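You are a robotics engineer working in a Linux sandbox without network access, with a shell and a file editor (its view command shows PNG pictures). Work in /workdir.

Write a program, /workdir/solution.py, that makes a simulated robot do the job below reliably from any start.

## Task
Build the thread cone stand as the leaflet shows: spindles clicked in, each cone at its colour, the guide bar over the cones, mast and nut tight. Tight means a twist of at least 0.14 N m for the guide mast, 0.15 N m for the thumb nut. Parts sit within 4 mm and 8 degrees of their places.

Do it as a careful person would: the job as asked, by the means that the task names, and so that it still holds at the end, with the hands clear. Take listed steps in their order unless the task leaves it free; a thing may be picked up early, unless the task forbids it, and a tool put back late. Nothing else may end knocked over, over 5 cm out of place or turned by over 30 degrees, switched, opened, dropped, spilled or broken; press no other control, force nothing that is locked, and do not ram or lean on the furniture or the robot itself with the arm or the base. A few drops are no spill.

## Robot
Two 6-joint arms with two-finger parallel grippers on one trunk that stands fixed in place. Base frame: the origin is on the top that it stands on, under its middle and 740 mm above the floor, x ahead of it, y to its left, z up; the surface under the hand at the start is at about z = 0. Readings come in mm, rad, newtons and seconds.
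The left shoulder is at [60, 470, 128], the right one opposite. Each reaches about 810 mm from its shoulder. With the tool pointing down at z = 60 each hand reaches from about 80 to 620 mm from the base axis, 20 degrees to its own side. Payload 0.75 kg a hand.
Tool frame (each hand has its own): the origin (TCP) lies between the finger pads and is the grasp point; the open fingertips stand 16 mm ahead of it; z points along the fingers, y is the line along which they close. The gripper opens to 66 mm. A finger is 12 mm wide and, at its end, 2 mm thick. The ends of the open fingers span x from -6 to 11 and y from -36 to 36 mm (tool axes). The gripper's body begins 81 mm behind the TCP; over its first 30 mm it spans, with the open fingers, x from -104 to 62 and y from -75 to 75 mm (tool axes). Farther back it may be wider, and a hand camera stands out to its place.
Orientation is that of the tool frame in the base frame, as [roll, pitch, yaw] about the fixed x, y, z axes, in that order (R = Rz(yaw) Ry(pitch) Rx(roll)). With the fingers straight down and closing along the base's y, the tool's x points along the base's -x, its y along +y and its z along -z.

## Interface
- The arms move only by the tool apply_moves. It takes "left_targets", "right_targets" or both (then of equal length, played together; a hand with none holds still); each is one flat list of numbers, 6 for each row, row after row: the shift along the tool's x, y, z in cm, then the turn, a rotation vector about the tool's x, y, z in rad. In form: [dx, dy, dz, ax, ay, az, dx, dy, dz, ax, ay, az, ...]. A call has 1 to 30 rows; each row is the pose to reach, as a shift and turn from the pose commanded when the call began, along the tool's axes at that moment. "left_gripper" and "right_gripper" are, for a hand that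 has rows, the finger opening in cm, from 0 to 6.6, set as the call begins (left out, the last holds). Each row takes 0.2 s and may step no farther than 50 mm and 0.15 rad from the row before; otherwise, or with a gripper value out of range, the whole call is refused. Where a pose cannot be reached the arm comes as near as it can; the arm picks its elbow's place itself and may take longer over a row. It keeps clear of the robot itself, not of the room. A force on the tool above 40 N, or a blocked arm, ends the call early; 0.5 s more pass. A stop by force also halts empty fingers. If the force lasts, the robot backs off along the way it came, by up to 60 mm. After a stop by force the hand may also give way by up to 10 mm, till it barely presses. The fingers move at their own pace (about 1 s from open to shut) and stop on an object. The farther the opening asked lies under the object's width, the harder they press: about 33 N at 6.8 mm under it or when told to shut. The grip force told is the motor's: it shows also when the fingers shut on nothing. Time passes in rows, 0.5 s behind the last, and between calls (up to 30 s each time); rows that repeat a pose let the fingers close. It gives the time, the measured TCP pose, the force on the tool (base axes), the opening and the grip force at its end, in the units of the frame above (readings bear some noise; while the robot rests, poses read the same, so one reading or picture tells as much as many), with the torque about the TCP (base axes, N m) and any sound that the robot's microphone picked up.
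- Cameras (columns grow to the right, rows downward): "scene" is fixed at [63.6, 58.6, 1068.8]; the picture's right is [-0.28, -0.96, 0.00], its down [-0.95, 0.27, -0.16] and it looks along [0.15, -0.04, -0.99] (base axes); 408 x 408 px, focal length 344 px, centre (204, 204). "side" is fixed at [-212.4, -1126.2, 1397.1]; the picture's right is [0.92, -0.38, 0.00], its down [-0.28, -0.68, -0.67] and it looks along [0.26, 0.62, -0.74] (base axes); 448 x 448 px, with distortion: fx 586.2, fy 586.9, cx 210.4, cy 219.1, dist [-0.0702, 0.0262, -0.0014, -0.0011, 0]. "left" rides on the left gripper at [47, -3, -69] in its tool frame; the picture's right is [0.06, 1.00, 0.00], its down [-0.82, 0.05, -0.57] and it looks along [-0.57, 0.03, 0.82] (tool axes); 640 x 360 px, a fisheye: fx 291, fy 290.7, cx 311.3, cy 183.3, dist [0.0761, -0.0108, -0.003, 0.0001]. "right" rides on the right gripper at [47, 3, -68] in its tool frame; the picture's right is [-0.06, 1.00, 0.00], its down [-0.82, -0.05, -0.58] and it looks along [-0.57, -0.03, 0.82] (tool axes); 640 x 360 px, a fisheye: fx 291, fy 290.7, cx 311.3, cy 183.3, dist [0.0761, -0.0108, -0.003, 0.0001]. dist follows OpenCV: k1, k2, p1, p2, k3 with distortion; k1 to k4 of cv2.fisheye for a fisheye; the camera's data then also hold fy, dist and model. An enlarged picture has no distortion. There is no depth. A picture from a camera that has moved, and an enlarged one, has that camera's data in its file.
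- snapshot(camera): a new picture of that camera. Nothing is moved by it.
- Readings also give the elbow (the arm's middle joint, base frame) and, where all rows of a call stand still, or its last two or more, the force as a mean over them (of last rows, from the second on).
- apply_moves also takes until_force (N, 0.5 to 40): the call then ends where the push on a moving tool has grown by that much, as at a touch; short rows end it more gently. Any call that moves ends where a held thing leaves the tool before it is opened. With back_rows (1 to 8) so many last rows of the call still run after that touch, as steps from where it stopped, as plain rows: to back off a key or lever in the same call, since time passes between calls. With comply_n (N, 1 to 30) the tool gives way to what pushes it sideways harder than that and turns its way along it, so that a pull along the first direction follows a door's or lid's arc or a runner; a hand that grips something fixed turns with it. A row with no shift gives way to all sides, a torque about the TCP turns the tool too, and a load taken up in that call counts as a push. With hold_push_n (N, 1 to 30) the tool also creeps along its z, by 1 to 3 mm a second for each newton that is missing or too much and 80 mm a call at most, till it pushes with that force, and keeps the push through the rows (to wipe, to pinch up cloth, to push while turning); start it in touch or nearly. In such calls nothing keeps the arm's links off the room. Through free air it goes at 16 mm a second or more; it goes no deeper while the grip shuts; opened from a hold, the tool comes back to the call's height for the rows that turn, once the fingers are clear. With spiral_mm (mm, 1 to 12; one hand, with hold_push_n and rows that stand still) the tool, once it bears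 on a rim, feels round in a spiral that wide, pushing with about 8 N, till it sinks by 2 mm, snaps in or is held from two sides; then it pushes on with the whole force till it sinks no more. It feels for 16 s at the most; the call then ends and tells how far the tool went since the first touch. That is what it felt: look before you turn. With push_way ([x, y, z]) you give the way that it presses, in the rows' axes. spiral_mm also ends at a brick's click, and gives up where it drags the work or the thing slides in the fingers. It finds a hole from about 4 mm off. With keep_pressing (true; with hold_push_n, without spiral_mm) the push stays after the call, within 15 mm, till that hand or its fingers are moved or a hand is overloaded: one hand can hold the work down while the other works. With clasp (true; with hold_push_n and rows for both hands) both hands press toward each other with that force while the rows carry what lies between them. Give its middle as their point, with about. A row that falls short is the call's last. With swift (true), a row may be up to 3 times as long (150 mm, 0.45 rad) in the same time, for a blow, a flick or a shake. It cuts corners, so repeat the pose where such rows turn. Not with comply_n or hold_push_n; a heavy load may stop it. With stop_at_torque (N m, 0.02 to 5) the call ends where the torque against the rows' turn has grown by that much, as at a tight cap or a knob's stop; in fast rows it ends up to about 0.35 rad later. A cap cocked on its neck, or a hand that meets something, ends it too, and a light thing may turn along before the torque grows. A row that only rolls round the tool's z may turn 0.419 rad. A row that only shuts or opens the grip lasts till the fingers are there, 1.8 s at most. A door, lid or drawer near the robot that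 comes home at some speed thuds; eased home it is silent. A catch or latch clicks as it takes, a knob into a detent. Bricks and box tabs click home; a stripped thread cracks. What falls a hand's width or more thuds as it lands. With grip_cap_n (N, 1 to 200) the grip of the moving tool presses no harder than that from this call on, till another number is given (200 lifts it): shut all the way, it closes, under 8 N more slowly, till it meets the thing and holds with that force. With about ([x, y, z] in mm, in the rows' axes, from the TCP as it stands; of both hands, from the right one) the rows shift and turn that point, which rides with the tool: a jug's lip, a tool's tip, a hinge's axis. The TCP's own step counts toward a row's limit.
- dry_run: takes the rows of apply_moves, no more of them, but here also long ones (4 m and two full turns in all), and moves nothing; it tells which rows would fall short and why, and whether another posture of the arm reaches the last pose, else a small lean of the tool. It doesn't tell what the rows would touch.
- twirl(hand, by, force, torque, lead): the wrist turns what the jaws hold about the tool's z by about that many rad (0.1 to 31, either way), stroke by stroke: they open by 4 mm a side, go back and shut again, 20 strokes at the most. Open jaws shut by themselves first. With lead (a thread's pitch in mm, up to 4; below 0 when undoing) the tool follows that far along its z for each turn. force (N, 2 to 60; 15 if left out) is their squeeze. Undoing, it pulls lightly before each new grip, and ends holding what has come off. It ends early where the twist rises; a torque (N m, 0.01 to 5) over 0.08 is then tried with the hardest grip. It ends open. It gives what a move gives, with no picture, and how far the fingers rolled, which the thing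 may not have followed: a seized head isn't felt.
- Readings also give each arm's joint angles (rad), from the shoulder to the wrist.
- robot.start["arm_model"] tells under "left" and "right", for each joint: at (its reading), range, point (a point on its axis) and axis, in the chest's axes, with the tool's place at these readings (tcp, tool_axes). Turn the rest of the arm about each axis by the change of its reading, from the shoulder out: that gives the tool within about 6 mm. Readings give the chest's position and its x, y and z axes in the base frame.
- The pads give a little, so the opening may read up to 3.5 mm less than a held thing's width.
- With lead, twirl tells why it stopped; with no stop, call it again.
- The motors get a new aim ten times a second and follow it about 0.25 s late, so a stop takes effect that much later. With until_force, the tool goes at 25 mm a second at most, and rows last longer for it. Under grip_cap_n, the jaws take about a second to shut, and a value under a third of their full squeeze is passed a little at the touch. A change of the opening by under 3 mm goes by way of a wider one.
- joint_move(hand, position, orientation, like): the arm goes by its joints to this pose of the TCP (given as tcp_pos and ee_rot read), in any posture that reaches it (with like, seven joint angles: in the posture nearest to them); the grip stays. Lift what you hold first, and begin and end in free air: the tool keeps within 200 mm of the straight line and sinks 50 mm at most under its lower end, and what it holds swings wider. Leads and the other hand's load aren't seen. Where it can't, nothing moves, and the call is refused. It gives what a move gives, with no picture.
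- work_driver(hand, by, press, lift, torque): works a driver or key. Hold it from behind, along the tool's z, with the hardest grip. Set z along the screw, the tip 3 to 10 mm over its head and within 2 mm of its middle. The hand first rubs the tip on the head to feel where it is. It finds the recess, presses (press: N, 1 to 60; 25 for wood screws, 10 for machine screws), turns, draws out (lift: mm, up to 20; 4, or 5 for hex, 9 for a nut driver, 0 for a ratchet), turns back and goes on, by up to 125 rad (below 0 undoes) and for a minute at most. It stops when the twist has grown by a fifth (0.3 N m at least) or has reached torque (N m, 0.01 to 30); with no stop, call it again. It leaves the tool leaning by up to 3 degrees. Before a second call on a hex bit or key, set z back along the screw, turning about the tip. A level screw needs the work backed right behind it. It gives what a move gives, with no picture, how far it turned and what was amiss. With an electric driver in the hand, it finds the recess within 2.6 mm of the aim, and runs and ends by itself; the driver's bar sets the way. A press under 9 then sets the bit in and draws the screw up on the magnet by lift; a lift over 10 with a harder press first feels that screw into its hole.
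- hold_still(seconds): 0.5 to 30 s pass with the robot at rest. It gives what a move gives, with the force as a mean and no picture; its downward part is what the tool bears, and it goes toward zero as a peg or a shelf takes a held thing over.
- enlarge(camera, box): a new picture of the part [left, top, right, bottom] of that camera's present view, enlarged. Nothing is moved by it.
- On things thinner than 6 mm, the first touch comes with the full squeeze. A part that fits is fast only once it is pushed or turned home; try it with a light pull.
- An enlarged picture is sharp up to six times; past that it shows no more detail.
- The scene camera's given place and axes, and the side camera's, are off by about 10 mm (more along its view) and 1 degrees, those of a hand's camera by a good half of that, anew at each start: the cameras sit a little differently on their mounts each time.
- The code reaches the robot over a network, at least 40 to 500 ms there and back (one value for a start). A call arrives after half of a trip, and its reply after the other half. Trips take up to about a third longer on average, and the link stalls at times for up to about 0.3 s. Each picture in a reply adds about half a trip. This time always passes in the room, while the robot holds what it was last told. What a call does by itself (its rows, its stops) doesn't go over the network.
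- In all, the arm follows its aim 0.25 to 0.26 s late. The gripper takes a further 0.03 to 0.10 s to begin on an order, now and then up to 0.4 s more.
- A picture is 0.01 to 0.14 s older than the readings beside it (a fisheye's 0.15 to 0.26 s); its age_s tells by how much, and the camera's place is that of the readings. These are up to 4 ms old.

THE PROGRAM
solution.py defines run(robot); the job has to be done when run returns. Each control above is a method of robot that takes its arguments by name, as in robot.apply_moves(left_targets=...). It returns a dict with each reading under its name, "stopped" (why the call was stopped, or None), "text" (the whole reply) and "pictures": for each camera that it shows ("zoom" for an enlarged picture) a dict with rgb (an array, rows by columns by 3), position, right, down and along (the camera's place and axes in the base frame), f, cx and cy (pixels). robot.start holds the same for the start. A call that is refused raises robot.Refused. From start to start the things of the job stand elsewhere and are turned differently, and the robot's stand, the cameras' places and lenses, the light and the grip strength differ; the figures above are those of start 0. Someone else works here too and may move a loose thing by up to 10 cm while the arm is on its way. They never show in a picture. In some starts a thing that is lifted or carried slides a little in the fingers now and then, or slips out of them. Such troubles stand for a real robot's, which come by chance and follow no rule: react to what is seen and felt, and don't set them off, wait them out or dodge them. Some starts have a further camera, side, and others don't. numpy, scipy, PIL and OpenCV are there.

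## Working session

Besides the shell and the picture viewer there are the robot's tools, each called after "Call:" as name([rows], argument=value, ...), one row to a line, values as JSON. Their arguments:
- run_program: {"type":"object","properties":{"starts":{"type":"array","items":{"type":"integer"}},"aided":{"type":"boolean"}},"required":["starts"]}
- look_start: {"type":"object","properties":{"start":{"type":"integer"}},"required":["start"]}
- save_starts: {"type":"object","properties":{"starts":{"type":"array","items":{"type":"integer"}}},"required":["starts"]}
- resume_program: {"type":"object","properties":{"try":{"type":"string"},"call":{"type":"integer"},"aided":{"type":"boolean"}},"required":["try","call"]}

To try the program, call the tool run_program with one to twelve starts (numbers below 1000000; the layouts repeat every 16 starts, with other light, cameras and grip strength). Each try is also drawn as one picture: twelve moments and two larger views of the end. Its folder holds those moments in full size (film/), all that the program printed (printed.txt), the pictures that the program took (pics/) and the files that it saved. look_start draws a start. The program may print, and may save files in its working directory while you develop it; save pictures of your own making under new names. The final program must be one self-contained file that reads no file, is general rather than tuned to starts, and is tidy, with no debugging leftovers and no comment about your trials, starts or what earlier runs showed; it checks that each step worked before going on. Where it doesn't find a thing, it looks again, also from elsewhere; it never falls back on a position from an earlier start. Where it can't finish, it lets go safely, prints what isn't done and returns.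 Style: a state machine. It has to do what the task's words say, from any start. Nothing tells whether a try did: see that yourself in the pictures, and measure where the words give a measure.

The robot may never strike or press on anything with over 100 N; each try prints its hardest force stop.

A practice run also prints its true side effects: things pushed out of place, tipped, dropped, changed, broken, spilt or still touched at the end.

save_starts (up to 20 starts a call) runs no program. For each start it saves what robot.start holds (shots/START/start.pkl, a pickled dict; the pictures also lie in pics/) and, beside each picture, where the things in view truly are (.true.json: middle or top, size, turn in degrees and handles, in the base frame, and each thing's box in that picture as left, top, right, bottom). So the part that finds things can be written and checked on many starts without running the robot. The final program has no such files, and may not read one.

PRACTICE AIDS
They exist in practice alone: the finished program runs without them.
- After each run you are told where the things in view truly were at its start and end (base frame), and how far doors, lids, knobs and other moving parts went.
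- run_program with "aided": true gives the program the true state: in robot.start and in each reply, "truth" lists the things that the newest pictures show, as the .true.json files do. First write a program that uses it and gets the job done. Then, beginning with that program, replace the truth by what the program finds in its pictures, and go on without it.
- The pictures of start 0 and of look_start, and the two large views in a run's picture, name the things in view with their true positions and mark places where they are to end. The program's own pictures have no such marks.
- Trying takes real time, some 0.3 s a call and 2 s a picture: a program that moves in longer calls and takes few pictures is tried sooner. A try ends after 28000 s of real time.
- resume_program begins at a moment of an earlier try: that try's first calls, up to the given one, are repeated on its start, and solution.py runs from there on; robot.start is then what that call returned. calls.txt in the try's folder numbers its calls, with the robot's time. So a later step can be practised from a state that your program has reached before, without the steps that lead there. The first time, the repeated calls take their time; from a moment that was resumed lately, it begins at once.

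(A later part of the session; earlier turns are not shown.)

Call:
run_program(starts=[94,95,96,97,98,99,100,101,102,109])

```text
start 94: the program ran to its end; ended at 1197 s after 665 calls; force stops 0; side effects: none; picture: runs/040_start94/film.png
truly, at the start (base frame, mm): cone adapter middle [311.0, 191.0, 26.0], turned -7.0 degrees; cone adapter middle [459.0, 240.0, 26.0], turned 171.0 degrees; cone adapter middle [325.0, 342.0, 26.0], turned 41.0 degrees; cone adapter middle [188.0, 60.0, 21.0], turned 36.0 degrees; overlocker cone middle [147.0, -307.0, 20.0], turned 63.0 degrees; overlocker cone middle [377.0, -364.0, 50.0], turned 149.0 degrees; overlocker cone middle [279.0, -280.0, 50.0], turned -90.0 degrees; overlocker cone middle [350.0, -265.0, 50.0], turned -90.0 degrees; thread guide bar middle [455.0, -50.0, 24.0], turned -90.0 degrees; steel spindle middle [260.0, 312.0, 53.0], turned -90.0 degrees; steel spindle middle [260.0, 267.0, 53.0], turned -90.0 degrees; steel spindle middle [260.0, 222.0, 53.0], turned -90.0 degrees; steel spindle middle [260.0, 177.0, 53.0], turned -90.0 degrees; guide mast middle [440.0, 150.0, 93.0], turned -90.0 degrees; thumb nut middle [498.0, -164.0, 17.0], turned 92.0 degrees; cone stand base middle [320.0, -40.0, 23.0], turned -90.0 degrees
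truly, at the end (base frame, mm): cone adapter middle [320.0, -90.0, 42.0], turned 114.0 degrees; cone adapter middle [321.0, 78.0, 42.0], turned 139.0 degrees; cone adapter middle [320.0, 10.0, 42.0], turned 159.0 degrees; cone adapter middle [320.0, -159.0, 42.0], turned -96.0 degrees; overlocker cone middle [322.0, 78.0, 74.0], turned -32.0 degrees; overlocker cone middle [321.0, 10.0, 74.0], turned -132.0 degrees; overlocker cone middle [320.0, -92.0, 74.0], turned -52.0 degrees; overlocker cone middle [320.0, -159.0, 74.0], turned -72.0 degrees; thread guide bar middle [320.0, -40.0, 180.0], turned -90.0 degrees; steel spindle middle [320.0, 78.0, 53.0], turned -110.0 degrees; steel spindle middle [320.0, -90.0, 53.0], turned 90.0 degrees; steel spindle middle [320.0, 10.0, 53.0], turned 120.0 degrees; steel spindle middle [319.0, -158.0, 53.0], turned 26.0 degrees; guide mast middle [320.0, -40.0, 109.0], turned -126.0 degrees; thumb nut middle [320.0, -40.0, 192.0], turned -125.0 degrees; red top middle [476.0, 468.0, 32.0], its own corners (two of the hem, then the upper outer ends) [[480.0, 389.0, 1.0], [472.0, 461.0, 1.0], [574.0, 517.0, 1.0], [399.0, 413.0, 1.0]], the middle of its top edge [498.0, 552.0, 5.0], 21% lying open
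The stand is built.
calls 665 real 1148 done 15 troubles 0

start 95: the program ran to its end; ended at 1364 s after 726 calls; force stops 0; side effects: none; picture: runs/040_start95/film.png
truly, at the start (base frame, mm): cone adapter middle [192.0, 288.0, 22.0], turned 99.0 degrees; cone adapter middle [120.0, -1.0, 17.0], turned -103.0 degrees; cone adapter middle [372.0, 286.0, 26.0], turned 134.0 degrees; cone adapter middle [305.0, 176.0, 26.0], turned 122.0 degrees; overlocker cone middle [300.0, -353.0, 50.0], turned -76.0 degrees; overlocker cone middle [373.0, -415.0, 50.0], turned -75.0 degrees; overlocker cone middle [135.0, -325.0, 20.0], turned 74.0 degrees; overlocker cone middle [350.0, -265.0, 50.0], turned -90.0 degrees; thread guide bar middle [455.0, -50.0, 24.0], turned -90.0 degrees; steel spindle middle [260.0, 312.0, 53.0], turned -90.0 degrees; steel spindle middle [260.0, 267.0, 53.0], turned -90.0 degrees; steel spindle middle [260.0, 222.0, 53.0], turned -90.0 degrees; steel spindle middle [260.0, 177.0, 53.0], turned -90.0 degrees; guide mast middle [440.0, 150.0, 93.0], turned -90.0 degrees; thumb nut middle [465.0, -224.0, 17.0], turned 38.0 degrees; cone stand base middle [320.0, -40.0, 23.0], turned -90.0 degrees
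truly, at the end (base frame, mm): cone adapter middle [320.0, -90.0, 42.0], turned -79.0 degrees; cone adapter middle [320.0, -158.0, 42.0], turned -163.0 degrees; cone adapter middle [320.0, 10.0, 42.0], turned -107.0 degrees; cone adapter middle [320.0, 78.0, 42.0], turned -117.0 degrees; overlocker cone middle [319.0, 77.0, 74.0], turned -137.0 degrees; overlocker cone middle [320.0, 9.0, 74.0], turned 161.0 degrees; overlocker cone middle [320.0, -89.0, 74.0], turned 79.0 degrees; overlocker cone middle [320.0, -158.0, 74.0], turned -80.0 degrees; thread guide bar middle [321.0, -40.0, 180.0], turned -90.0 degrees; steel spindle middle [320.0, 10.0, 53.0], turned -21.0 degrees; steel spindle middle [320.0, 78.0, 53.0], turned -101.0 degrees; steel spindle middle [320.0, -90.0, 53.0], turned 2.0 degrees; steel spindle middle [320.0, -158.0, 53.0], turned -10.0 degrees; guide mast middle [320.0, -40.0, 109.0], turned -110.0 degrees; thumb nut middle [320.0, -40.0, 192.0], turned -40.0 degrees; red top middle [476.0, 468.0, 32.0], its own corners (two of the hem, then the upper outer ends) [[480.0, 389.0, 1.0], [472.0, 461.0, 1.0], [574.0, 517.0, 1.0], [399.0, 413.0, 1.0]], the middle of its top edge [498.0, 552.0, 5.0], 21% lying open
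The stand is built.
calls 726 real 1294 done 15 troubles 0

start 96: the program ran to its end; ended at 1489 s after 765 calls; force stops 0; side effects: none; picture: runs/040_start96/film.png
truly, at the start (base frame, mm): cone adapter middle [305.0, 151.0, 26.0], turned 113.0 degrees; cone adapter middle [479.0, 200.0, 26.0], turned 55.0 degrees; cone adapter middle [194.0, 151.0, 23.0], turned -73.0 degrees; cone adapter middle [480.0, 276.0, 26.0], turned -177.0 degrees; overlocker cone middle [204.0, -475.0, 41.0], turned -105.0 degrees; overlocker cone middle [368.0, -411.0, 50.0], turned -38.0 degrees; overlocker cone middle [229.0, -263.0, 50.0], turned 46.0 degrees; overlocker cone middle [342.0, -282.0, 50.0], turned -151.0 degrees; thread guide bar middle [455.0, -50.0, 24.0], turned -90.0 degrees; steel spindle middle [260.0, 312.0, 53.0], turned -90.0 degrees; steel spindle middle [260.0, 267.0, 53.0], turned -90.0 degrees; steel spindle middle [260.0, 222.0, 53.0], turned -90.0 degrees; steel spindle middle [260.0, 177.0, 53.0], turned -90.0 degrees; guide mast middle [440.0, 150.0, 93.0], turned -90.0 degrees; thumb nut middle [454.0, -215.0, 17.0], turned 178.0 degrees; cone stand base middle [320.0, -40.0, 23.0], turned -90.0 degrees
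truly, at the end (base frame, mm): cone adapter middle [320.0, -92.0, 42.0], turned -139.0 degrees; cone adapter middle [320.0, 8.0, 42.0], turned -95.0 degrees; cone adapter middle [319.0, -159.0, 42.0], turned -22.0 degrees; cone adapter middle [320.0, 77.0, 42.0], turned 142.0 degrees; overlocker cone middle [321.0, 77.0, 74.0], turned 174.0 degrees; overlocker cone middle [321.0, 8.0, 74.0], turned -170.0 degrees; overlocker cone middle [320.0, -91.0, 74.0], turned 74.0 degrees; overlocker cone middle [319.0, -159.0, 74.0], turned -133.0 degrees; thread guide bar middle [320.0, -41.0, 180.0], turned -90.0 degrees; steel spindle middle [320.0, 76.0, 53.0], turned -109.0 degrees; steel spindle middle [320.0, -92.0, 53.0], turned 79.0 degrees; steel spindle middle [320.0, 8.0, 53.0], turned 151.0 degrees; steel spindle middle [319.0, -160.0, 53.0], turned -11.0 degrees; guide mast middle [320.0, -42.0, 109.0], turned -111.0 degrees; thumb nut middle [320.0, -42.0, 192.0], turned -141.0 degrees; red top middle [476.0, 468.0, 32.0], its own corners (two of the hem, then the upper outer ends) [[480.0, 389.0, 1.0], [472.0, 461.0, 1.0], [574.0, 517.0, 1.0], [399.0, 413.0, 1.0]], the middle of its top edge [498.0, 552.0, 5.0], 21% lying open
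pick: the adapter is not where it was
choose: no part for the cream cone at +118 mm is to be found
The stand is built.
calls 765 real 1445 done 15 troubles 2

start 97: the program ran to its end; ended at 1365 s after 738 calls; force stops 0; side effects: none; picture: runs/040_start97/film.png
truly, at the start (base frame, mm): cone adapter middle [329.0, 151.0, 26.0], turned -122.0 degrees; cone adapter middle [94.0, 267.0, 17.0], turned -29.0 degrees; cone adapter middle [142.0, 177.0, 22.0], turned 160.0 degrees; cone adapter middle [145.0, 99.0, 23.0], turned 43.0 degrees; overlocker cone middle [189.0, -406.0, 50.0], turned -180.0 degrees; overlocker cone middle [318.0, -405.0, 50.0], turned -89.0 degrees; overlocker cone middle [87.0, -243.0, 20.0], turned -90.0 degrees; overlocker cone middle [300.0, -265.0, 50.0], turned -90.0 degrees; thread guide bar middle [405.0, -50.0, 24.0], turned -90.0 degrees; steel spindle middle [210.0, 312.0, 53.0], turned -90.0 degrees; steel spindle middle [210.0, 267.0, 53.0], turned -90.0 degrees; steel spindle middle [210.0, 222.0, 53.0], turned -90.0 degrees; steel spindle middle [210.0, 177.0, 53.0], turned -90.0 degrees; guide mast middle [390.0, 150.0, 93.0], turned -90.0 degrees; thumb nut middle [396.0, -215.0, 17.0], turned 175.0 degrees; red top middle [426.0, 468.0, 32.0], its own corners (two of the hem, then the upper outer ends) [[430.0, 389.0, 1.0], [422.0, 461.0, 1.0], [524.0, 517.0, 1.0], [349.0, 413.0, 1.0]], the middle of its top edge [448.0, 552.0, 5.0], 21% lying open
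truly, at the end (base frame, mm): cone adapter middle [270.0, 77.0, 42.0], turned -137.0 degrees; cone adapter middle [270.0, 10.0, 42.0], turned 161.0 degrees; cone adapter middle [269.0, -90.0, 42.0], turned -158.0 degrees; cone adapter middle [270.0, -159.0, 42.0], turned 48.0 degrees; overlocker cone middle [271.0, 77.0, 74.0], turned 22.0 degrees; overlocker cone middle [269.0, 9.0, 74.0], turned -168.0 degrees; overlocker cone middle [269.0, -89.0, 74.0], turned -136.0 degrees; overlocker cone middle [271.0, -159.0, 74.0], turned -82.0 degrees; thread guide bar middle [271.0, -40.0, 180.0], turned -90.0 degrees; steel spindle middle [270.0, 9.0, 53.0], turned -110.0 degrees; steel spindle middle [270.0, 77.0, 53.0], turned -90.0 degrees; steel spindle middle [270.0, -91.0, 53.0], turned -10.0 degrees; steel spindle middle [270.0, -159.0, 53.0], turned -20.0 degrees; guide mast middle [270.0, -41.0, 109.0], turned -108.0 degrees; thumb nut middle [270.0, -41.0, 192.0], turned -152.0 degrees; red top middle [426.0, 468.0, 32.0], its own corners (two of the hem, then the upper outer ends) [[430.0, 389.0, 1.0], [422.0, 461.0, 1.0], [524.0, 517.0, 1.0], [349.0, 413.0, 1.0]], the middle of its top edge [448.0, 552.0, 5.0], 21% lying open
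pick: the adapter is not where it was
The stand is built.
calls 738 real 1325 done 15 troubles 1

start 98: the program ran to its end; ended at 1287 s after 783 calls; force stops 0; side effects: none; picture: runs/040_start98/film.png
truly, at the start (base frame, mm): cone adapter middle [468.0, 258.0, 22.0], turned -104.0 degrees; cone adapter middle [80.0, -35.0, 17.0], turned 159.0 degrees; cone adapter middle [335.0, 208.0, 26.0], turned 63.0 degrees; cone adapter middle [405.0, 300.0, 26.0], turned -5.0 degrees; overlocker cone middle [192.0, -336.0, 50.0], turned 144.0 degrees; overlocker cone middle [334.0, -486.0, 20.0], turned -9.0 degrees; overlocker cone middle [181.0, -247.0, 50.0], turned 28.0 degrees; overlocker cone middle [289.0, -288.0, 50.0], turned 17.0 degrees; thread guide bar middle [405.0, -50.0, 24.0], turned -90.0 degrees; steel spindle middle [210.0, 312.0, 53.0], turned -90.0 degrees; steel spindle middle [210.0, 267.0, 53.0], turned -90.0 degrees; steel spindle middle [210.0, 222.0, 53.0], turned -90.0 degrees; steel spindle middle [210.0, 177.0, 53.0], turned -90.0 degrees; guide mast middle [390.0, 150.0, 93.0], turned -90.0 degrees; thumb nut middle [423.0, -228.0, 17.0], turned -112.0 degrees; red top middle [426.0, 468.0, 32.0], its own corners (two of the hem, then the upper outer ends) [[430.0, 389.0, 1.0], [422.0, 461.0, 1.0], [524.0, 517.0, 1.0], [349.0, 413.0, 1.0]], the middle of its top edge [448.0, 552.0, 5.0], 21% lying open
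truly, at the end (base frame, mm): cone adapter middle [270.0, -90.0, 42.0], turned -97.0 degrees; cone adapter middle [270.0, -158.0, 42.0], turned 172.0 degrees; cone adapter middle [271.0, 11.0, 42.0], turned -147.0 degrees; cone adapter middle [271.0, 78.0, 42.0], turned -56.0 degrees; overlocker cone middle [272.0, 78.0, 74.0], turned -167.0 degrees; overlocker cone middle [272.0, 11.0, 74.0], turned 136.0 degrees; overlocker cone middle [269.0, -91.0, 74.0], turned 27.0 degrees; overlocker cone middle [268.0, -158.0, 74.0], turned 26.0 degrees; thread guide bar middle [271.0, -39.0, 180.0], turned -90.0 degrees; steel spindle middle [270.0, 78.0, 53.0], turned -100.0 degrees; steel spindle middle [270.0, -90.0, 53.0], turned -131.0 degrees; steel spindle middle [270.0, 10.0, 53.0], turned -179.0 degrees; steel spindle middle [270.0, -158.0, 53.0], turned -30.0 degrees; guide mast middle [270.0, -40.0, 109.0], turned -125.0 degrees; thumb nut middle [270.0, -40.0, 192.0], turned -59.0 degrees; red top middle [426.0, 468.0, 32.0], its own corners (two of the hem, then the upper outer ends) [[430.0, 389.0, 1.0], [422.0, 461.0, 1.0], [524.0, 517.0, 1.0], [349.0, 413.0, 1.0]], the middle of its top edge [448.0, 552.0, 5.0], 21% lying open
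The stand is built.
calls 783 real 1270 done 15 troubles 0

start 99: the program ran to its end; ended at 1471 s after 750 calls; force stops 0; side effects: none; picture: runs/040_start99/film.png
truly, at the start (base frame, mm): cone adapter middle [464.0, 296.0, 26.0], turned 12.0 degrees; cone adapter middle [324.0, 184.0, 26.0], turned -84.0 degrees; cone adapter middle [192.0, 313.0, 22.0], turned 56.0 degrees; cone adapter middle [150.0, -15.0, 17.0], turned 174.0 degrees; overlocker cone middle [131.0, -314.0, 41.0], turned 27.0 degrees; overlocker cone middle [343.0, -380.0, 50.0], turned -14.0 degrees; overlocker cone middle [240.0, -243.0, 50.0], turned -50.0 degrees; overlocker cone middle [376.0, -269.0, 50.0], turned 69.0 degrees; thread guide bar middle [455.0, -50.0, 24.0], turned -90.0 degrees; steel spindle middle [260.0, 312.0, 53.0], turned -90.0 degrees; steel spindle middle [260.0, 267.0, 53.0], turned -90.0 degrees; steel spindle middle [260.0, 222.0, 53.0], turned -90.0 degrees; steel spindle middle [260.0, 177.0, 53.0], turned -90.0 degrees; guide mast middle [440.0, 150.0, 93.0], turned -90.0 degrees; thumb nut middle [400.0, -135.0, 17.0], turned -7.0 degrees; cone stand base middle [320.0, -40.0, 23.0], turned -90.0 degrees
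truly, at the end (base frame, mm): cone adapter middle [320.0, 78.0, 42.0], turned 38.0 degrees; cone adapter middle [320.0, 10.0, 42.0], turned 33.0 degrees; cone adapter middle [321.0, -90.0, 42.0], turned -126.0 degrees; cone adapter middle [320.0, -158.0, 42.0], turned 154.0 degrees; overlocker cone middle [319.0, 79.0, 74.0], turned -64.0 degrees; overlocker cone middle [321.0, 11.0, 74.0], turned 53.0 degrees; overlocker cone middle [321.0, -90.0, 74.0], turned -41.0 degrees; overlocker cone middle [321.0, -159.0, 74.0], turned 89.0 degrees; thread guide bar middle [321.0, -40.0, 180.0], turned -91.0 degrees; steel spindle middle [320.0, 10.0, 53.0], turned -42.0 degrees; steel spindle middle [320.0, 78.0, 53.0], turned -110.0 degrees; steel spindle middle [320.0, -90.0, 53.0], turned 2.0 degrees; steel spindle middle [320.0, -158.0, 53.0], turned 21.0 degrees; guide mast middle [320.0, -40.0, 109.0], turned -114.0 degrees; thumb nut middle [320.0, -40.0, 192.0], turned -142.0 degrees; red top middle [476.0, 468.0, 32.0], its own corners (two of the hem, then the upper outer ends) [[480.0, 389.0, 1.0], [472.0, 461.0, 1.0], [574.0, 517.0, 1.0], [399.0, 413.0, 1.0]], the middle of its top edge [498.0, 552.0, 5.0], 21% lying open
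The stand is built.
calls 750 real 1338 done 15 troubles 0

start 100: the program ran to its end; ended at 1682 s after 860 calls; force stops 0; side effects: none; picture: runs/040_start100/film.png
truly, at the start (base frame, mm): cone adapter middle [491.0, 309.0, 26.0], turned -25.0 degrees; cone adapter middle [343.0, 454.0, 26.0], turned 137.0 degrees; cone adapter middle [340.0, 389.0, 26.0], turned 25.0 degrees; cone adapter middle [115.0, 344.0, 17.0], turned -176.0 degrees; overlocker cone middle [123.0, -311.0, 41.0], turned -87.0 degrees; overlocker cone middle [365.0, -244.0, 50.0], turned -22.0 degrees; overlocker cone middle [282.0, -202.0, 50.0], turned 35.0 degrees; overlocker cone middle [350.0, -165.0, 50.0], turned -90.0 degrees; thread guide bar middle [455.0, 50.0, 24.0], turned -90.0 degrees; steel spindle middle [260.0, 412.0, 53.0], turned -90.0 degrees; steel spindle middle [260.0, 367.0, 53.0], turned -90.0 degrees; steel spindle middle [260.0, 322.0, 53.0], turned -90.0 degrees; steel spindle middle [260.0, 277.0, 53.0], turned -90.0 degrees; guide mast middle [440.0, 250.0, 93.0], turned -90.0 degrees; thumb nut middle [475.0, -138.0, 17.0], turned -176.0 degrees; red top middle [476.0, 568.0, 32.0], its own corners (two of the hem, then the upper outer ends) [[480.0, 489.0, 1.0], [472.0, 561.0, 1.0], [574.0, 617.0, 1.0], [399.0, 513.0, 1.0]], the middle of its top edge [498.0, 652.0, 5.0], 21% lying open
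truly, at the end (base frame, mm): cone adapter middle [320.0, -58.0, 42.0], turned -77.0 degrees; cone adapter middle [321.0, 10.0, 42.0], turned 67.0 degrees; cone adapter middle [320.0, 110.0, 42.0], turned 134.0 degrees; cone adapter middle [320.0, 178.0, 42.0], turned 54.0 degrees; overlocker cone middle [321.0, 179.0, 74.0], turned 43.0 degrees; overlocker cone middle [319.0, 111.0, 74.0], turned -82.0 degrees; overlocker cone middle [321.0, 12.0, 74.0], turned 48.0 degrees; overlocker cone middle [319.0, -58.0, 74.0], turned 40.0 degrees; thread guide bar middle [321.0, 60.0, 180.0], turned -90.0 degrees; steel spindle middle [320.0, 10.0, 53.0], turned 69.0 degrees; guide mast middle [320.0, 60.0, 109.0], turned -120.0 degrees; thumb nut middle [320.0, 60.0, 192.0], turned 77.0 degrees; red top middle [476.0, 568.0, 32.0], its own corners (two of the hem, then the upper outer ends) [[480.0, 489.0, 1.0], [472.0, 561.0, 1.0], [574.0, 617.0, 1.0], [399.0, 513.0, 1.0]], the middle of its top edge [498.0, 652.0, 5.0], 21% lying open
pick: the red cone is not where it was
place: the right arm finds no free way
place: the right arm finds no free way
place: the right arm finds no free way
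place: the right arm finds no free way
place: the right arm finds no free way
place: the right arm finds no free way
place: the right arm finds no free way
place: the right arm finds no free way
place: the right arm finds no free way
place: the right arm finds no free way
The stand is built.
calls 860 real 1655 done 15 troubles 11

start 101: the program ran to its end; ended at 1241 s after 749 calls; force stops 0; side effects: none; picture: runs/040_start101/film.png
truly, at the start (base frame, mm): cone adapter middle [325.0, 208.0, 26.0], turned 48.0 degrees; cone adapter middle [303.0, 374.0, 22.0], turned 148.0 degrees; cone adapter middle [305.0, 274.0, 26.0], turned 42.0 degrees; cone adapter middle [150.0, 61.0, 17.0], turned 22.0 degrees; overlocker cone middle [247.0, -411.0, 50.0], turned -177.0 degrees; overlocker cone middle [316.0, -498.0, 20.0], turned 179.0 degrees; overlocker cone middle [124.0, -294.0, 41.0], turned -29.0 degrees; overlocker cone middle [357.0, -313.0, 50.0], turned -119.0 degrees; thread guide bar middle [455.0, -50.0, 24.0], turned -90.0 degrees; steel spindle middle [260.0, 312.0, 53.0], turned -90.0 degrees; steel spindle middle [260.0, 267.0, 53.0], turned -90.0 degrees; steel spindle middle [260.0, 222.0, 53.0], turned -90.0 degrees; steel spindle middle [260.0, 177.0, 53.0], turned -90.0 degrees; guide mast middle [440.0, 150.0, 93.0], turned -90.0 degrees; thumb nut middle [430.0, -225.0, 17.0], turned -90.0 degrees; cone stand base middle [320.0, -40.0, 23.0], turned -90.0 degrees
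truly, at the end (base frame, mm): cone adapter middle [320.0, 10.0, 42.0], turned 179.0 degrees; cone adapter middle [320.0, -90.0, 42.0], turned 57.0 degrees; cone adapter middle [320.0, 78.0, 42.0], turned 145.0 degrees; cone adapter middle [319.0, -157.0, 42.0], turned -8.0 degrees; overlocker cone middle [320.0, 77.0, 74.0], turned 23.0 degrees; overlocker cone middle [320.0, 9.0, 74.0], turned -113.0 degrees; overlocker cone middle [321.0, -91.0, 74.0], turned -37.0 degrees; overlocker cone middle [319.0, -157.0, 74.0], turned -99.0 degrees; thread guide bar middle [321.0, -39.0, 180.0], turned -90.0 degrees; steel spindle middle [320.0, 10.0, 53.0], turned -21.0 degrees; steel spindle middle [320.0, 78.0, 53.0], turned -100.0 degrees; steel spindle middle [320.0, -90.0, 53.0], turned -7.0 degrees; steel spindle middle [320.0, -158.0, 53.0], turned 0.0 degrees; guide mast middle [320.0, -40.0, 109.0], turned -119.0 degrees; thumb nut middle [320.0, -40.0, 192.0], turned -55.0 degrees; red top middle [476.0, 468.0, 32.0], its own corners (two of the hem, then the upper outer ends) [[480.0, 389.0, 1.0], [472.0, 461.0, 1.0], [574.0, 517.0, 1.0], [399.0, 413.0, 1.0]], the middle of its top edge [498.0, 552.0, 5.0], 21% lying open
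The stand is built.
calls 749 real 1195 done 15 troubles 0

start 102: the program ran to its end; ended at 1259 s after 714 calls; force stops 0; side effects: none; picture: runs/040_start102/film.png
truly, at the start (base frame, mm): cone adapter middle [167.0, 355.0, 17.0], turned -158.0 degrees; cone adapter middle [165.0, 79.0, 26.0], turned -28.0 degrees; cone adapter middle [143.0, 189.0, 22.0], turned 134.0 degrees; cone adapter middle [145.0, 281.0, 23.0], turned -157.0 degrees; overlocker cone middle [54.0, -326.0, 41.0], turned -141.0 degrees; overlocker cone middle [270.0, -458.0, 50.0], turned 59.0 degrees; overlocker cone middle [208.0, -329.0, 50.0], turned -175.0 degrees; overlocker cone middle [300.0, -315.0, 50.0], turned -90.0 degrees; thread guide bar middle [405.0, -100.0, 24.0], turned -90.0 degrees; steel spindle middle [210.0, 262.0, 53.0], turned -90.0 degrees; steel spindle middle [210.0, 217.0, 53.0], turned -90.0 degrees; steel spindle middle [210.0, 172.0, 53.0], turned -90.0 degrees; steel spindle middle [210.0, 127.0, 53.0], turned -90.0 degrees; guide mast middle [390.0, 100.0, 93.0], turned -90.0 degrees; thumb nut middle [411.0, -264.0, 17.0], turned -169.0 degrees; red top middle [426.0, 418.0, 32.0], its own corners (two of the hem, then the upper outer ends) [[430.0, 339.0, 1.0], [422.0, 411.0, 1.0], [524.0, 467.0, 1.0], [349.0, 363.0, 1.0]], the middle of its top edge [448.0, 502.0, 5.0], 21% lying open
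truly, at the end (base frame, mm): cone adapter middle [270.0, -41.0, 42.0], turned -14.0 degrees; cone adapter middle [270.0, -209.0, 42.0], turned -58.0 degrees; cone adapter middle [270.0, 27.0, 42.0], turned -93.0 degrees; cone adapter middle [270.0, -140.0, 42.0], turned 170.0 degrees; overlocker cone middle [270.0, 27.0, 74.0], turned 38.0 degrees; overlocker cone middle [269.0, -42.0, 74.0], turned 8.0 degrees; overlocker cone middle [269.0, -141.0, 74.0], turned -165.0 degrees; overlocker cone middle [270.0, -210.0, 74.0], turned -70.0 degrees; thread guide bar middle [271.0, -90.0, 180.0], turned 89.0 degrees; steel spindle middle [270.0, 27.0, 53.0], turned -102.0 degrees; steel spindle middle [270.0, -41.0, 53.0], turned 150.0 degrees; steel spindle middle [270.0, -141.0, 53.0], turned 9.0 degrees; steel spindle middle [270.0, -209.0, 53.0], turned 1.0 degrees; guide mast middle [270.0, -91.0, 109.0], turned -121.0 degrees; thumb nut middle [270.0, -91.0, 192.0], turned -114.0 degrees; red top middle [426.0, 418.0, 32.0], its own corners (two of the hem, then the upper outer ends) [[430.0, 339.0, 1.0], [422.0, 411.0, 1.0], [524.0, 467.0, 1.0], [349.0, 363.0, 1.0]], the middle of its top edge [448.0, 502.0, 5.0], 21% lying open
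The stand is built.
calls 714 real 1243 done 15 troubles 0

start 109: the program ran to its end; ended at 1309 s after 739 calls; force stops 0; side effects: none; picture: runs/040_start109/film.png
truly, at the start (base frame, mm): cone adapter middle [389.0, 262.0, 26.0], turned -157.0 degrees; cone adapter middle [447.0, 171.0, 26.0], turned 54.0 degrees; cone adapter middle [159.0, 14.0, 26.0], turned 159.0 degrees; cone adapter middle [259.0, 356.0, 17.0], turned 23.0 degrees; overlocker cone middle [195.0, -457.0, 50.0], turned -135.0 degrees; overlocker cone middle [327.0, -402.0, 50.0], turned 116.0 degrees; overlocker cone middle [191.0, -338.0, 50.0], turned 150.0 degrees; overlocker cone middle [313.0, -290.0, 50.0], turned 155.0 degrees; thread guide bar middle [405.0, -100.0, 24.0], turned -90.0 degrees; steel spindle middle [210.0, 262.0, 53.0], turned -90.0 degrees; steel spindle middle [210.0, 217.0, 53.0], turned -90.0 degrees; steel spindle middle [210.0, 172.0, 53.0], turned -90.0 degrees; steel spindle middle [210.0, 127.0, 53.0], turned -90.0 degrees; guide mast middle [390.0, 100.0, 93.0], turned -90.0 degrees; thumb nut middle [445.0, -245.0, 17.0], turned 177.0 degrees; cone stand base middle [270.0, -90.0, 23.0], turned -90.0 degrees
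truly, at the end (base frame, mm): cone adapter middle [270.0, -40.0, 42.0], turned -8.0 degrees; cone adapter middle [270.0, 27.0, 42.0], turned 29.0 degrees; cone adapter middle [270.0, -208.0, 42.0], turned 129.0 degrees; cone adapter middle [270.0, -141.0, 42.0], turned -158.0 degrees; overlocker cone middle [270.0, 26.0, 74.0], turned 95.0 degrees; overlocker cone middle [269.0, -40.0, 74.0], turned 57.0 degrees; overlocker cone middle [271.0, -142.0, 74.0], turned -169.0 degrees; overlocker cone middle [270.0, -208.0, 74.0], turned 175.0 degrees; thread guide bar middle [271.0, -90.0, 180.0], turned -91.0 degrees; steel spindle middle [270.0, 28.0, 53.0], turned -111.0 degrees; steel spindle middle [270.0, -140.0, 53.0], turned -9.0 degrees; steel spindle middle [270.0, -40.0, 53.0], turned 140.0 degrees; steel spindle middle [270.0, -208.0, 53.0], turned 10.0 degrees; guide mast middle [270.0, -90.0, 109.0], turned -114.0 degrees; thumb nut middle [270.0, -90.0, 192.0], turned 126.0 degrees; red top middle [426.0, 418.0, 32.0], its own corners (two of the hem, then the upper outer ends) [[430.0, 339.0, 1.0], [422.0, 411.0, 1.0], [524.0, 467.0, 1.0], [349.0, 363.0, 1.0]], the middle of its top edge [448.0, 502.0, 5.0], 21% lying open
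The stand is built.
calls 739 real 1323 done 15 troubles 0
```

```bash
cd /workdir; cp solution.py tmp/solution_040.py; grep -n "TROUBLE" runs/040_start100/notes.txt | cut -c1-200; n=$(grep -n "no free way" runs/040_start100/notes.txt | head -1 | cut -d: -f1); sed -n "$((n-25)),$((n+30))p" runs/040_start100/notes.txt | cut -c1-220
```

```text
247:[434] TROUBLE the red cone is not where it was
328:[552] TROUBLE the right arm finds no free way
334:[554] TROUBLE the right arm finds no free way
340:[556] TROUBLE the right arm finds no free way
346:[558] TROUBLE the right arm finds no free way
352:[560] TROUBLE the right arm finds no free way
374:[592] TROUBLE the right arm finds no free way
380:[594] TROUBLE the right arm finds no free way
386:[596] TROUBLE the right arm finds no free way
392:[598] TROUBLE the right arm finds no free way
398:[600] TROUBLE the right arm finds no free way
[507]   fit CONE 0.71 moved [ 0.2  0.2 -0.1] [ 1. -1.  0.] at [  -0.4 -118.1   32.6] [-0.1 -0. ]
[507] CHOOSE t=1011 real 1002 
[507] PICK t=1011 real 1003 right cream cone -> cream cone at +118 mm h=56 lean=-60
[509]   look (0, 17) [ 0.3 -0.2  0.7] [-0.  -0.1  0. ] sd 0.7 base [324.1  56.8] 0.20
[510]   fit CONE 0.83 moved [-1.1  0.7 -0.4] [-0.   0.6 -0. ] at [-197.5 -370.    -0.8] [0.1 0.1]
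[514]   settle  gl-197.0,-362.4,55.9 st-195.9,-362.6,56.2 st-196.1,-363.7,56.8 
[515]   shut 36.7 33.0
[517]   fit CONE 0.81 moved [-0.2 -0.3 -0. ] [ 0.  -0.2 -0. ] at [-196.6 -368.7   29.3] [ 0.  -0.6]
[517] PLACE t=1030 real 1016 
[522]   look (11, 163) [0.1 0.  0. ] [-0.1  0.1  0.1] sd 0.6 base [323.8  56.7] 0.14
[523]   fit CONE 0.81 moved [-0.2  0.  -0.1] [ 0.1  0.1 -0. ] at [ -1.3 116.7 112.3] [0.4 0.4]
[529]   feed True gl0.3,116.8,94.8 gl-0.4,116.9,96.2 st-0.1,116.7,96.3 st-0.3,118.8,100.3 si0.1,118.6,87.8(F-0) 
[533]   lower  si0.1,118.6,87.8(F-0) gl0.0,119.0,66.2 gl0.3,118.4,49.4 gl0.4,118.1,32.6 si0.6,118.7,32.6(F4) 
[533] LET_GO t=1060 real 1040 
[536] INSPECT t=1064 real 1042 
[537]   look (15, 236) [ 0.7 -0.2  0.2] [-0.1  0.   0.1] sd 0.5 base [323.8  56.6] 0.19
[538]   fit CONE 0.81 moved [ 0.5 -0.1 -0.1] [ 1.2 -0.5  0. ] at [  1.2 118.7  32.5] [-0.1 -0.1]
[538] CHOOSE t=1064 real 1045 
[538] PICK t=1064 real 1046 right amber cone -> amber cone at +50 mm h=56 lean=60
[542]   look (0, 32) [-0.9  0.1 -0. ] [-0.1 -0.  -0. ] sd 0.6 base [323.8  56.6] 0.19
[543]   fit CONE 0.74 moved [-0.4 -0.3 -1.1] [-0.1 -0.3  0. ] at [  44.9 -303.5    8.8] [-0.1  0.1]
[549]   settle  gl50.1,-305.0,69.5 st49.9,-305.0,69.6 st49.8,-304.9,69.6 st49.8,-304.9,69.7 st49.7,-304.9,69.8 
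[550]   shut 37.7 32.7
[552]   fit CONE 0.59 moved [-1.3 -0.3 -0. ] [-0.3  0.8  0. ] at [  47.6 -301.4   39.1] [-0.4 -0.5]
[552] PLACE t=1090 real 1062 
[552] TROUBLE the right arm finds no free way
[552] RECOVER t=1090 real 1064 
[552] CARRY_ON t=1090 real 1064 
[553]   look (3, 45) [0.1 0.2 0.4] [ 0.  -0.1 -0. ] sd 0.6 base [324.   56.4] 0.23
[554]   fit CONE 0.60 moved [-0.  0.  0.] [-0.  0.  0.] at [  48.  -301.2   39.3] [-0.4 -0.6]
[554] PLACE t=1090 real 1067 
[554] TROUBLE the right arm finds no free way
[554] RECOVER t=1090 real 1069 
[554] CARRY_ON t=1090 real 1069 
[555]   look (3, 47) [0.5 0.3 1.1] [ 0.1 -0.1 -0. ] sd 0.5 base [324.   56.3] 0.24
[556]   fit CONE 0.62 moved [ 0.1 -0.   0. ] [-0. -0. -0.] at [  48.5 -300.8   40.2] [-0.5 -0.6]
[556] PLACE t=1090 real 1072 
[556] TROUBLE the right arm finds no free way
[556] RECOVER t=1090 real 1075 
[556] CARRY_ON t=1090 real 1075 
[557]   look (3, 38) [0.6 0.4 1.6] [ 0.1 -0.1 -0. ] sd 0.5 base [324.2  55.8] 0.23
[558]   fit CONE 0.59 moved [-0.  0. -0.] [0. 0. 0.] at [  48.6 -300.1   41. ] [-0.5 -0.7]
[558] PLACE t=1090 real 1079 
[558] TROUBLE the right arm finds no free way
[558] RECOVER t=1090 real 1080 
[558] CARRY_ON t=1090 real 1080 
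[559]   look (4, 40) [0.8 0.5 2. ] [ 0.2 -0.1 -0. ] sd 0.6 base [324.3  55.6] 0.23
[560]   fit CONE 0.61 moved [ 0.1 -0.  -0.1] [-0.1 -0.4 -0. ] at [  48.8 -299.7   41.4] [-0.9 -0.7]
[560] PLACE t=1090 real 1084 
[560] TROUBLE the right arm finds no free way
[560] RECOVER t=1090 real 1086 
[560] PUT_AWAY t=1090 real 1086 
[564]   look (0, 29) [ 0.  -0.   0.3] [-0. -0. -0.] sd 0.6 base [324.3  55.6] 0.23
[565]   fit CONE 0.69 moved [-0.   0.  -0.1] [ 0.1 -0.  -0. ] at [   3.3 -317.    38. ] [ 0.3 -0.5]
[568]   lower  gl2.9,-318.5,12.8 si2.5,-319.1,9.1(F4) si2.1,-320.4,9.0(F8) 
[570] SURVEY t=1130 real 1107 
```

```bash
cd /workdir; cat src/f_room.py
```

```text
# ---------------------------------------------------------------- keeping clear of things

def block(T, half, round_=False):
    """An obstacle: a box, or a cylinder along z, with its middle at T."""
    return inverse(T), np.array(half, float), round_


def post(x, y, radius, top):
    return block(flat_pose(x, y, 0, top / 2), (radius, radius, top / 2), True)


def hand_balls(opening):
    """Balls (x, y, z, radius) that fill the hand, with some margin everywhere but at the fingertips."""
    balls = []
    for z in (14, 10, 5, -2, -10, -20, -32, -45, -55, -68):
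        back, front, inner, outer = (np.interp(-z, (-15, 15, 45, 55, 68), values) for values in
                                     ((-1.5, -12, -23, -26, -17), (8.7, 15, 26, 31, 24), (0, 3, 6, 7, 7), (1.5, 15, 27, 28, 28)))
        radius = 0.55 * (outer - inner)
        balls += [(x, side * (opening + inner + outer) / 2, z, radius)
                  for x in np.linspace(back + 0.8 * radius, front - 0.8 * radius, 4) for side in (-1, 1)]
    balls += [(x, y, -91, 17) for x in (-6, 21) for y in np.linspace(-63, 63, 8)]
    balls += [(40, 0, -81, 16), (54, 0, -81, 16), (-26, -12, -98, 13), (-26, 12, -98, 13)]
    balls += [(x, y, z + 0.4 * (-90 - x), 22) for x in (-90, -57) for y in (-11, 11) for z in (-124, -152, -180)]
    balls += [(0, 0, z, 38) for z in (-135, -165, -200)]
    balls = np.array(balls, float)
    balls[:, 3] += np.clip((5 - balls[:, 2]) / 15, 0, 3)
    return balls


WIDE_HAND = hand_balls(60) + (0, 0, 0, 30)


def gaps(blocks, balls):
    """The least distance to any block for each set of balls (..., n, 4)."""
    points, radii = balls[..., :3].reshape(-1, 3).astype(np.float32), balls[..., 3].ravel()
    least = np.full(len(points), 60.0)
    for T, half, round_ in blocks:
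        local = np.abs(points @ T[:3, :3].T.astype(np.float32) + T[:3, 3].astype(np.float32))
        near = np.nonzero((local[:, 0] < half[0] + 90) & (local[:, 1] < half[1] + 90) & (local[:, 2] < half[2] + 90))[0]
        out = local[near] - half
        if round_:
            out = np.c_[np.hypot(local[near, 0], local[near, 1]) - half[0], out[:, 2]]
        distance = length(np.maximum(out, 0)) + np.minimum(out.max(1, initial=-1e9), 0)
        least[near] = np.minimum(least[near], distance - radii[near])
    return least.reshape(balls.shape[:-1]).min(-1)


def placed(T, balls):
    points = carry(T, balls[:, :3])
    return np.concatenate([points, np.broadcast_to(balls[:, 3:], points.shape[:-1] + (1,))], -1)


class Mover:
    """Plans free ways for one arm among a list of blocks."""

    def __init__(self, arm, blocks, opening, load=None):
        self.arm, self.blocks = arm, blocks
        self.balls = hand_balls(opening) if load is None else np.r_[hand_balls(opening), load]

    def body(self, q):
        """Balls that fill the hand, its load and the forearm in these postures."""
        _, elbow, wrist = self.arm.linkage.forward(q + self.arm.calibration.theta[:6])
        fore = elbow[..., None, :] + (wrist - elbow)[..., None, :] * np.linspace(0, 0.9, 7)[:, None]
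        fore = np.concatenate([fore + self.arm.calibration.theta[10:13], np.full(fore.shape[:-1] + (1,), 45.0)], -1)
        return np.concatenate([placed(self.arm.tool_at(q), self.balls), fore], -2)

    def clearance(self, q):
        return np.minimum(gaps(self.blocks, self.body(q)), self.arm.own_room(q) + 10)

    def rate(self, poses, least=0.8):
        """A cost for each of n short runs of poses (n, k, 4, 4); infinite if it is out of reach or blocked."""
        q = self.arm.posture(poses)
        reached = (self.arm.linkage.slack(q).min(1) > 0.07) & (np.abs(np.diff(q, axis=1)).max((1, 2), initial=0) < 0.7)
        room, own = np.full((2, len(q)), -99.0)
        if reached.any():
            room[reached], own[reached] = self.clearance(q[reached]).min(1), self.arm.own_room(q[reached]).min(1)
        _, _, elbow, roll, pitch, spin = np.moveaxis(np.abs(q), -1, 0)
        strain = 25 * np.maximum(1.15 - elbow, 0) + 4 * roll + 25 * np.maximum(0.6 - pitch, 0) + 5 * np.maximum(spin - 2.4, 0)
        strain = strain.max(1) + 400 * np.maximum(0.68 - elbow[:, 0], 0)
        return np.where(room > least, strain + 60 / (2 + np.clip(room, 0, 25)) + 2 * np.maximum(10 - own, 0), np.inf)

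    def between(self, a, b, step=14.0):
        """Postures from a (left out) to b, about step apart."""
        probe = self.arm.linkage.forward(a + (b - a) * np.linspace(0, 1, 6)[:, None])[0]
        extremes = self.balls[np.r_[self.balls[:, :3].argmin(0), self.balls[:, :3].argmax(0)], :3]
        way = length(np.diff(carry(probe, extremes), axis=0)).max(1).sum()
        count = int(max(way / step, np.abs(b - a).max() / (step / 220))) + 1
        return a + (b - a) * (np.arange(1, count + 1) / count)[:, None]

    def raised(self, q, height, inward=0.0, back=0.0, aside=0.0):
        T = backed(self.arm.linkage.forward(q)[0], back)
        toward = unit((self.arm.linkage.shoulder - T[:3, 3]) * [1, 1, 0])
        lifted = self.arm.linkage.backward(shifted(T, height * UP + inward * toward + aside * np.cross(UP, toward)))
        lifted[2] = max(lifted[2], self.arm.linkage.crank + 0.25)
        return np.clip(lifted, *(self.arm.linkage.limits + [0.05, -0.05]).T)

    def exits(self, q, roundabout):
        """Short runs of postures that lead from q up and away."""
        lifts = [(30, 0, 0), (65, 0, 0), (0, 0, 60), (65, 40, 0), (110, 0, 0), (60, 0, 70), (110, 70, 0),
                 (160, 40, 0), (160, 120, 0), (120, 40, 80), (220, 150, 0)]
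        detours = np.random.default_rng(0).uniform((0, -40, 0, -80), (70, 120, 50, 80), (50, 4)) if roundabout else lifts[1:5]
        firsts = [self.raised(q, *detour) for detour in detours]
        runs = ([[q]] + [[q, self.raised(q, *lift)] for lift in lifts]
                + [[q, first, self.raised(first, 140, 100)] for first in firsts])
        return runs + [[q, *self.arm.trail[skip:skip + 2]] for skip in (0, 1) if roundabout]

    def effort(self, way):
        """Long ways count against a route, and so does travel low over the table."""
        tcp = self.arm.linkage.forward(np.array(way))[0][:, :3, 3]
        steps, low = np.diff(tcp, axis=0), np.maximum(170 - np.minimum(tcp[1:, 2], tcp[:-1, 2]), 0)
        turning = np.abs(np.diff(way, axis=0))[:, 3:].max(1)
        return (length(steps) + 40 + 30 * turning + (length(steps[:, :2]) + 60 * turning) * low / 40).sum()

    def route(self, goal):
        """Corner postures of a free way to the goal; near its ends the margin shrinks to what is there."""
        ends = np.array([self.arm.q, goal])
        poses, room = self.arm.linkage.forward(ends)[0], self.clearance(ends)
        legs = {}

        def free(way, margin):
            for a, b in zip(way, way[1:]):
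                key = (a.tobytes(), b.tobytes())
                if key not in legs:
                    path = self.between(a, b)
                    away = difference(self.arm.linkage.forward(path)[0][:, None], poses)
                    legs[key] = self.clearance(path), length(away[..., :3]) + 100 * length(away[..., 3:])
                clearance, away = legs[key]
                if (clearance < np.minimum((room - 2 + 0.006 * margin * away).min(1), margin)).any():
                    return False
            return True

        for margin, roundabout in ((22, False), (13, False), (13, True), (6, True)):
            outs, ins = ([run for run in self.exits(q, roundabout) if free(run, margin)] for q in ends)
            for way in sorted((out + run[::-1] for out in outs for run in ins), key=self.effort)[:250]:
                if free(way, margin):
                    return way
        raise Trouble(f"the {self.arm.side} arm finds no free way")

    def go(self, goal, grip=None, pace=40.0):
        """Travels to a posture, slowly where things are near, and pauses at the corners."""
        corners, rows = self.route(goal), []
        for a, b in zip(corners, corners[1:]):
            fine = self.between(a, b, 4.0)
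            speed = np.clip(self.clearance(fine), 10, pace)
            speed = np.minimum(speed, 12 + 2.5 * np.minimum(np.arange(len(fine)), np.arange(len(fine))[::-1]))
            clock = np.floor(np.cumsum(4.0 / speed))
            rows += list(fine[:-1][np.diff(clock) > 0]) + [b, b]
        self.arm.trail = corners[::-1]
        self.arm.follow(rows, grip)
```

```bash
cd /workdir; cat src/k_job.py
```

```text
# ---------------------------------------------------------------- the state machine

class Job:
    """Each state is a method that does its work and returns the next state."""

    PATIENCE = 16

    def __init__(self, robot):
        self.link, self.layout = Link(robot), Layout()
        self.hands = [Hand(self.link, side, self.layout) for side in ("left", "right")]
        self.layout.shoulders = [hand.linkage.shoulder for hand in self.hands]
        self.planner, self.surveyor = Planner(self.layout, self.hands), Surveyor(self.layout)
        self.hand = self.hands[0]
        self.seat = self.transfer = self.awkward = None
        self.troubles = self.in_a_row = 0
        self.in_line = False

    def run(self, state):
        while state:
            try:
                state = state()
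            except (Trouble, ArithmeticError, IndexError, ValueError, cv2.error) as trouble:
                print(f"{state.__name__}: {trouble}")
                self.troubles += 1
                self.in_a_row += 1
                state = self.recover if self.in_a_row < self.PATIENCE else self.give_up

    def use(self, hand):
        """Only one arm is over the table at a time."""
        if hand is not self.hand:
            self.hand.park()
        self.hand = hand
        return hand

    def begin(self):
        for hand in self.hands:
            self.hand = hand
            hand.withdraw()
        return self.survey

    def survey(self):
        """Looks over the table with the fixed cameras."""
        for hand in self.hands:
            hand.park()
        self.transfer = None
        for camera in ("scene", "side"):
            if camera in self.link.robot.start["pictures"] and (camera == "scene" or self.layout.lost()):
                self.surveyor.survey(camera, table_view(self.link, camera))
        return self.search if self.layout.base is None else self.calibrate

    def calibrate(self):
        for k, hand in enumerate(self.hands):
            if hand.calibration.mount_sighting is None:
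                self.use(hand).calibrate()
                self.layout.shoulders[k] = hand.linkage.shoulder + hand.calibration.theta[10:13]
        return self.search if self.layout.lost() else self.choose

    def search(self):
        """Looks for what is lost with the hands' cameras."""
        for hand in self.hands:
            for q in hand.lookouts():
                if self.layout.base is None:
                    self.use(hand).go(q, 66)
                    if self.surveyor.anchor(hand.aimed(self.link.picture(hand.side)), hand.calibration.doubt(hand.q)):
                        return self.survey
                elif self.layout.lost():
                    self.use(hand).go(q, 66)
                    self.surveyor.take_stock(Finder(self.layout, hand.look()), self.troubles > 0)
        return self.give_up if self.layout.base is None else self.choose

    def choose(self):
        """Decides on the next step of the leaflet."""
        layout, self.transfer = self.layout, None
        seats = [seat for seat in layout.seats if not seat.done]
        if not seats or self.in_a_row >= self.PATIENCE:
            return self.give_up if seats else self.straighten
        self.seat = seats[0]
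        seats = [seat for seat in seats if seat.kind is self.seat.kind]
        loose = [part for part in layout.parts
                 if part.T is not None and not part.seat and any(seat.takes(part) for seat in seats)]
        kind = self.seat.kind
        for seat in seats:
            there = [part for part in loose
                     if seat.takes(part) and (layout.engaged if kind.thread else layout.sits)(seat, part.T)]
            if there and not seat.part and kind.name != "spindle":
                seat.fill(there[0], not kind.thread)
            if seat.part:
                self.seat = seat
                return self.inspect
        if not loose:
            self.in_a_row += 4
            raise Trouble(f"no part for the {self.seat} is to be found")
        loose = [part for part in loose if any(layout.crowds(part, seat) for seat in seats)] or loose
        self.transfer = self.planner.next_transfer(seats, loose)
        self.awkward = min(loose, key=lambda part: part.failures)
        return self.pick if self.transfer else self.free_up

    def free_up(self):
        """Looks closely at a part that no hand can take, and pushes it out into the open."""
        part, expected = self.awkward, self.awkward.T
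        part.failures += 1
        hand = self.use(min(self.hands, key=lambda hand: length(hand.linkage.shoulder - expected[:3, 3])))
        part.T = hand.observe(part, [expected], part.shape.wobble(expected, 3.0))
        if part.T is None:
            self.layout.misled.append((part.kind, expected))
            raise Trouble(f"the {part} is not where it was")
        hand, run_, shift = self.planner.shove(part)
        self.use(hand).shove(*run_)
        part.T, part.doubt = shifted(part.T, shift), 5.0
        self.in_a_row += 1
        return self.survey

    def pick(self):
        self.use(self.transfer.hand).pick(self.transfer)
        return self.place if self.transfer.seat else self.set_down

    def set_down(self):
        self.hand.set_down(self.transfer.goal)
        self.in_a_row += 1
        return self.choose

    def place(self):
        hand, seat = self.hand, self.transfer.seat
        self.link.heard.clear()
        hand.enter(seat)
        if seat.kind.name == "nut":
            hand.stroke()
        else:
            hand.lower(self.layout.seat_pose(seat, seat.kind.rest + seat.kind.thread))
        if seat.kind.name == "spindle":
            hand.click()
        return self.let_go

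    def let_go(self):
        hand, self.seat = self.hand, self.transfer.seat
        hand.part.T = hand.held
        self.seat.fill(hand.part, False)
        hand.release(hand.grasp.opening)
        self.seat.fast = hand.clicked() if self.seat.kind.name == "spindle" else not self.seat.kind.thread
        return self.inspect

    def inspect(self):
        """Checks the part on the seat, where it may have slid down; one that sits wrong is loose again."""
        layout, seat, part = self.layout, self.seat, self.seat.part
        rest, check = layout.turned_seat(seat, part.T), layout.engaged if seat.kind.thread and not seat.fast else layout.sits
        steps = 0 if seat.kind.thread else int(length((part.T - rest)[:3, 3]) / 2)
        guesses = blend(part.T, rest, np.linspace(0, 1, steps + 1))
        part.T = self.hand.observe(part, guesses, part.shape.wobble(part.T, 1.5), lambda T: check(seat, T))
        if seat.fast and layout.sits(seat, part.T):
            seat.done, self.in_a_row = True, self.in_a_row * (seat.kind.name == "nut")
            part.T = layout.turned_seat(seat, part.T)
            return self.choose
        if seat.kind.thread and layout.engaged(seat, part.T):
            return self.straighten if seat.kind.guide else self.fasten
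        seat.vacate()
        raise Trouble(f"the {part} does not sit right")

    def straighten(self):
        """Brings the bar into line over the cones, where it is not."""
        layout, bar, nut = self.layout, self.layout.part("bar"), self.layout.seats[-1]
        for _ in range(4):
            spread = freedom(bar.T, bar.T[:3, 3], 0.5 * np.eye(3), np.diag([0.006, 0.006, 0.03]))
            found = self.hand.observe(bar, bar.T @ pose(about(2, span(np.pi / 2, 0.03))), spread)
            if found is None:
                raise Trouble("the bar does not show on the mast")
            askew = np.arctan(np.tan(yaw_of(inverse(layout.base) @ found)))
            bar.T = layout.seat_pose(bar.seat) @ pose(about(2, askew))
            self.in_line = abs(askew) < (0.028 if nut.done else 0.02)
            if self.in_line:
                return self.finish if nut.done else self.fasten
            nut.fast = nut.done = False
            self.use(self.planner.swinging(bar)).swing(bar, layout.seat_pose(bar.seat))
        raise Trouble("the bar does not stay in line")

    def fasten(self):
        """One stroke on the mast or the nut."""
        seat, self.in_line = self.seat, False
        seat.strokes += 1
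        if seat.strokes > 25:
            return self.give_up
        hand, T = self.planner.screwing(seat)
        seat.fast = self.use(hand).screw(seat.part, T)
        seat.part.T = self.layout.seat_pose(seat, max(seat.part.T[2, 3] - 1, seat.kind.rest))
        return self.inspect

    def recover(self):
        """After any trouble: saves a part that is still held; else gets clear and looks anew."""
        hand, transfer = self.hand, self.transfer
        if hand.holds_something:
            transfer.troubles += 1
            if transfer.seat and self.layout.engaged(transfer.seat, hand.held):
                return self.let_go
            return self.carry_on if transfer.troubles < 5 else self.put_away
        if transfer:
            transfer.part.failures += 1
        if hand.part:
            hand.part.T = None
        hand.back_off()
        return self.survey

    def carry_on(self):
        self.hand.regain()
        return self.place if self.transfer.seat else self.set_down

    def put_away(self):
        """Sets down a part that does not get to its goal, to take it anew."""
        hand, part = self.hand, self.hand.part
        part.failures += 1
        spot = self.planner.refuge(hand) if self.transfer.troubles < 8 else None
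        if spot is not None and self.transfer.troubles < 6:
            hand.set_down(spot)
            return self.survey
        if spot is not None:
            hand.travel(shifted(hand.tool_for(spot, [60]), 60 * UP))
        hand.lay_down()
        return self.survey

    def give_up(self):
        hand = self.hand
        if self.in_a_row < self.PATIENCE + 2:
            hand.lay_down() if hand.holds_something else hand.back_off()
        return self.finish

    def finish(self):
        if self.in_a_row < self.PATIENCE + 4:
            self.hand.park()
        missing = [str(seat) for seat in self.layout.seats if not seat.done] if self.layout.seats else ["all (no base found)"]
        missing += [] if self.in_line else ["bar in line over the cones"]
        print("Not done: " + ", ".join(missing) if missing else "The stand is built.")
        return None


def run(robot):
    job = Job(robot)
    job.run(job.begin)
```

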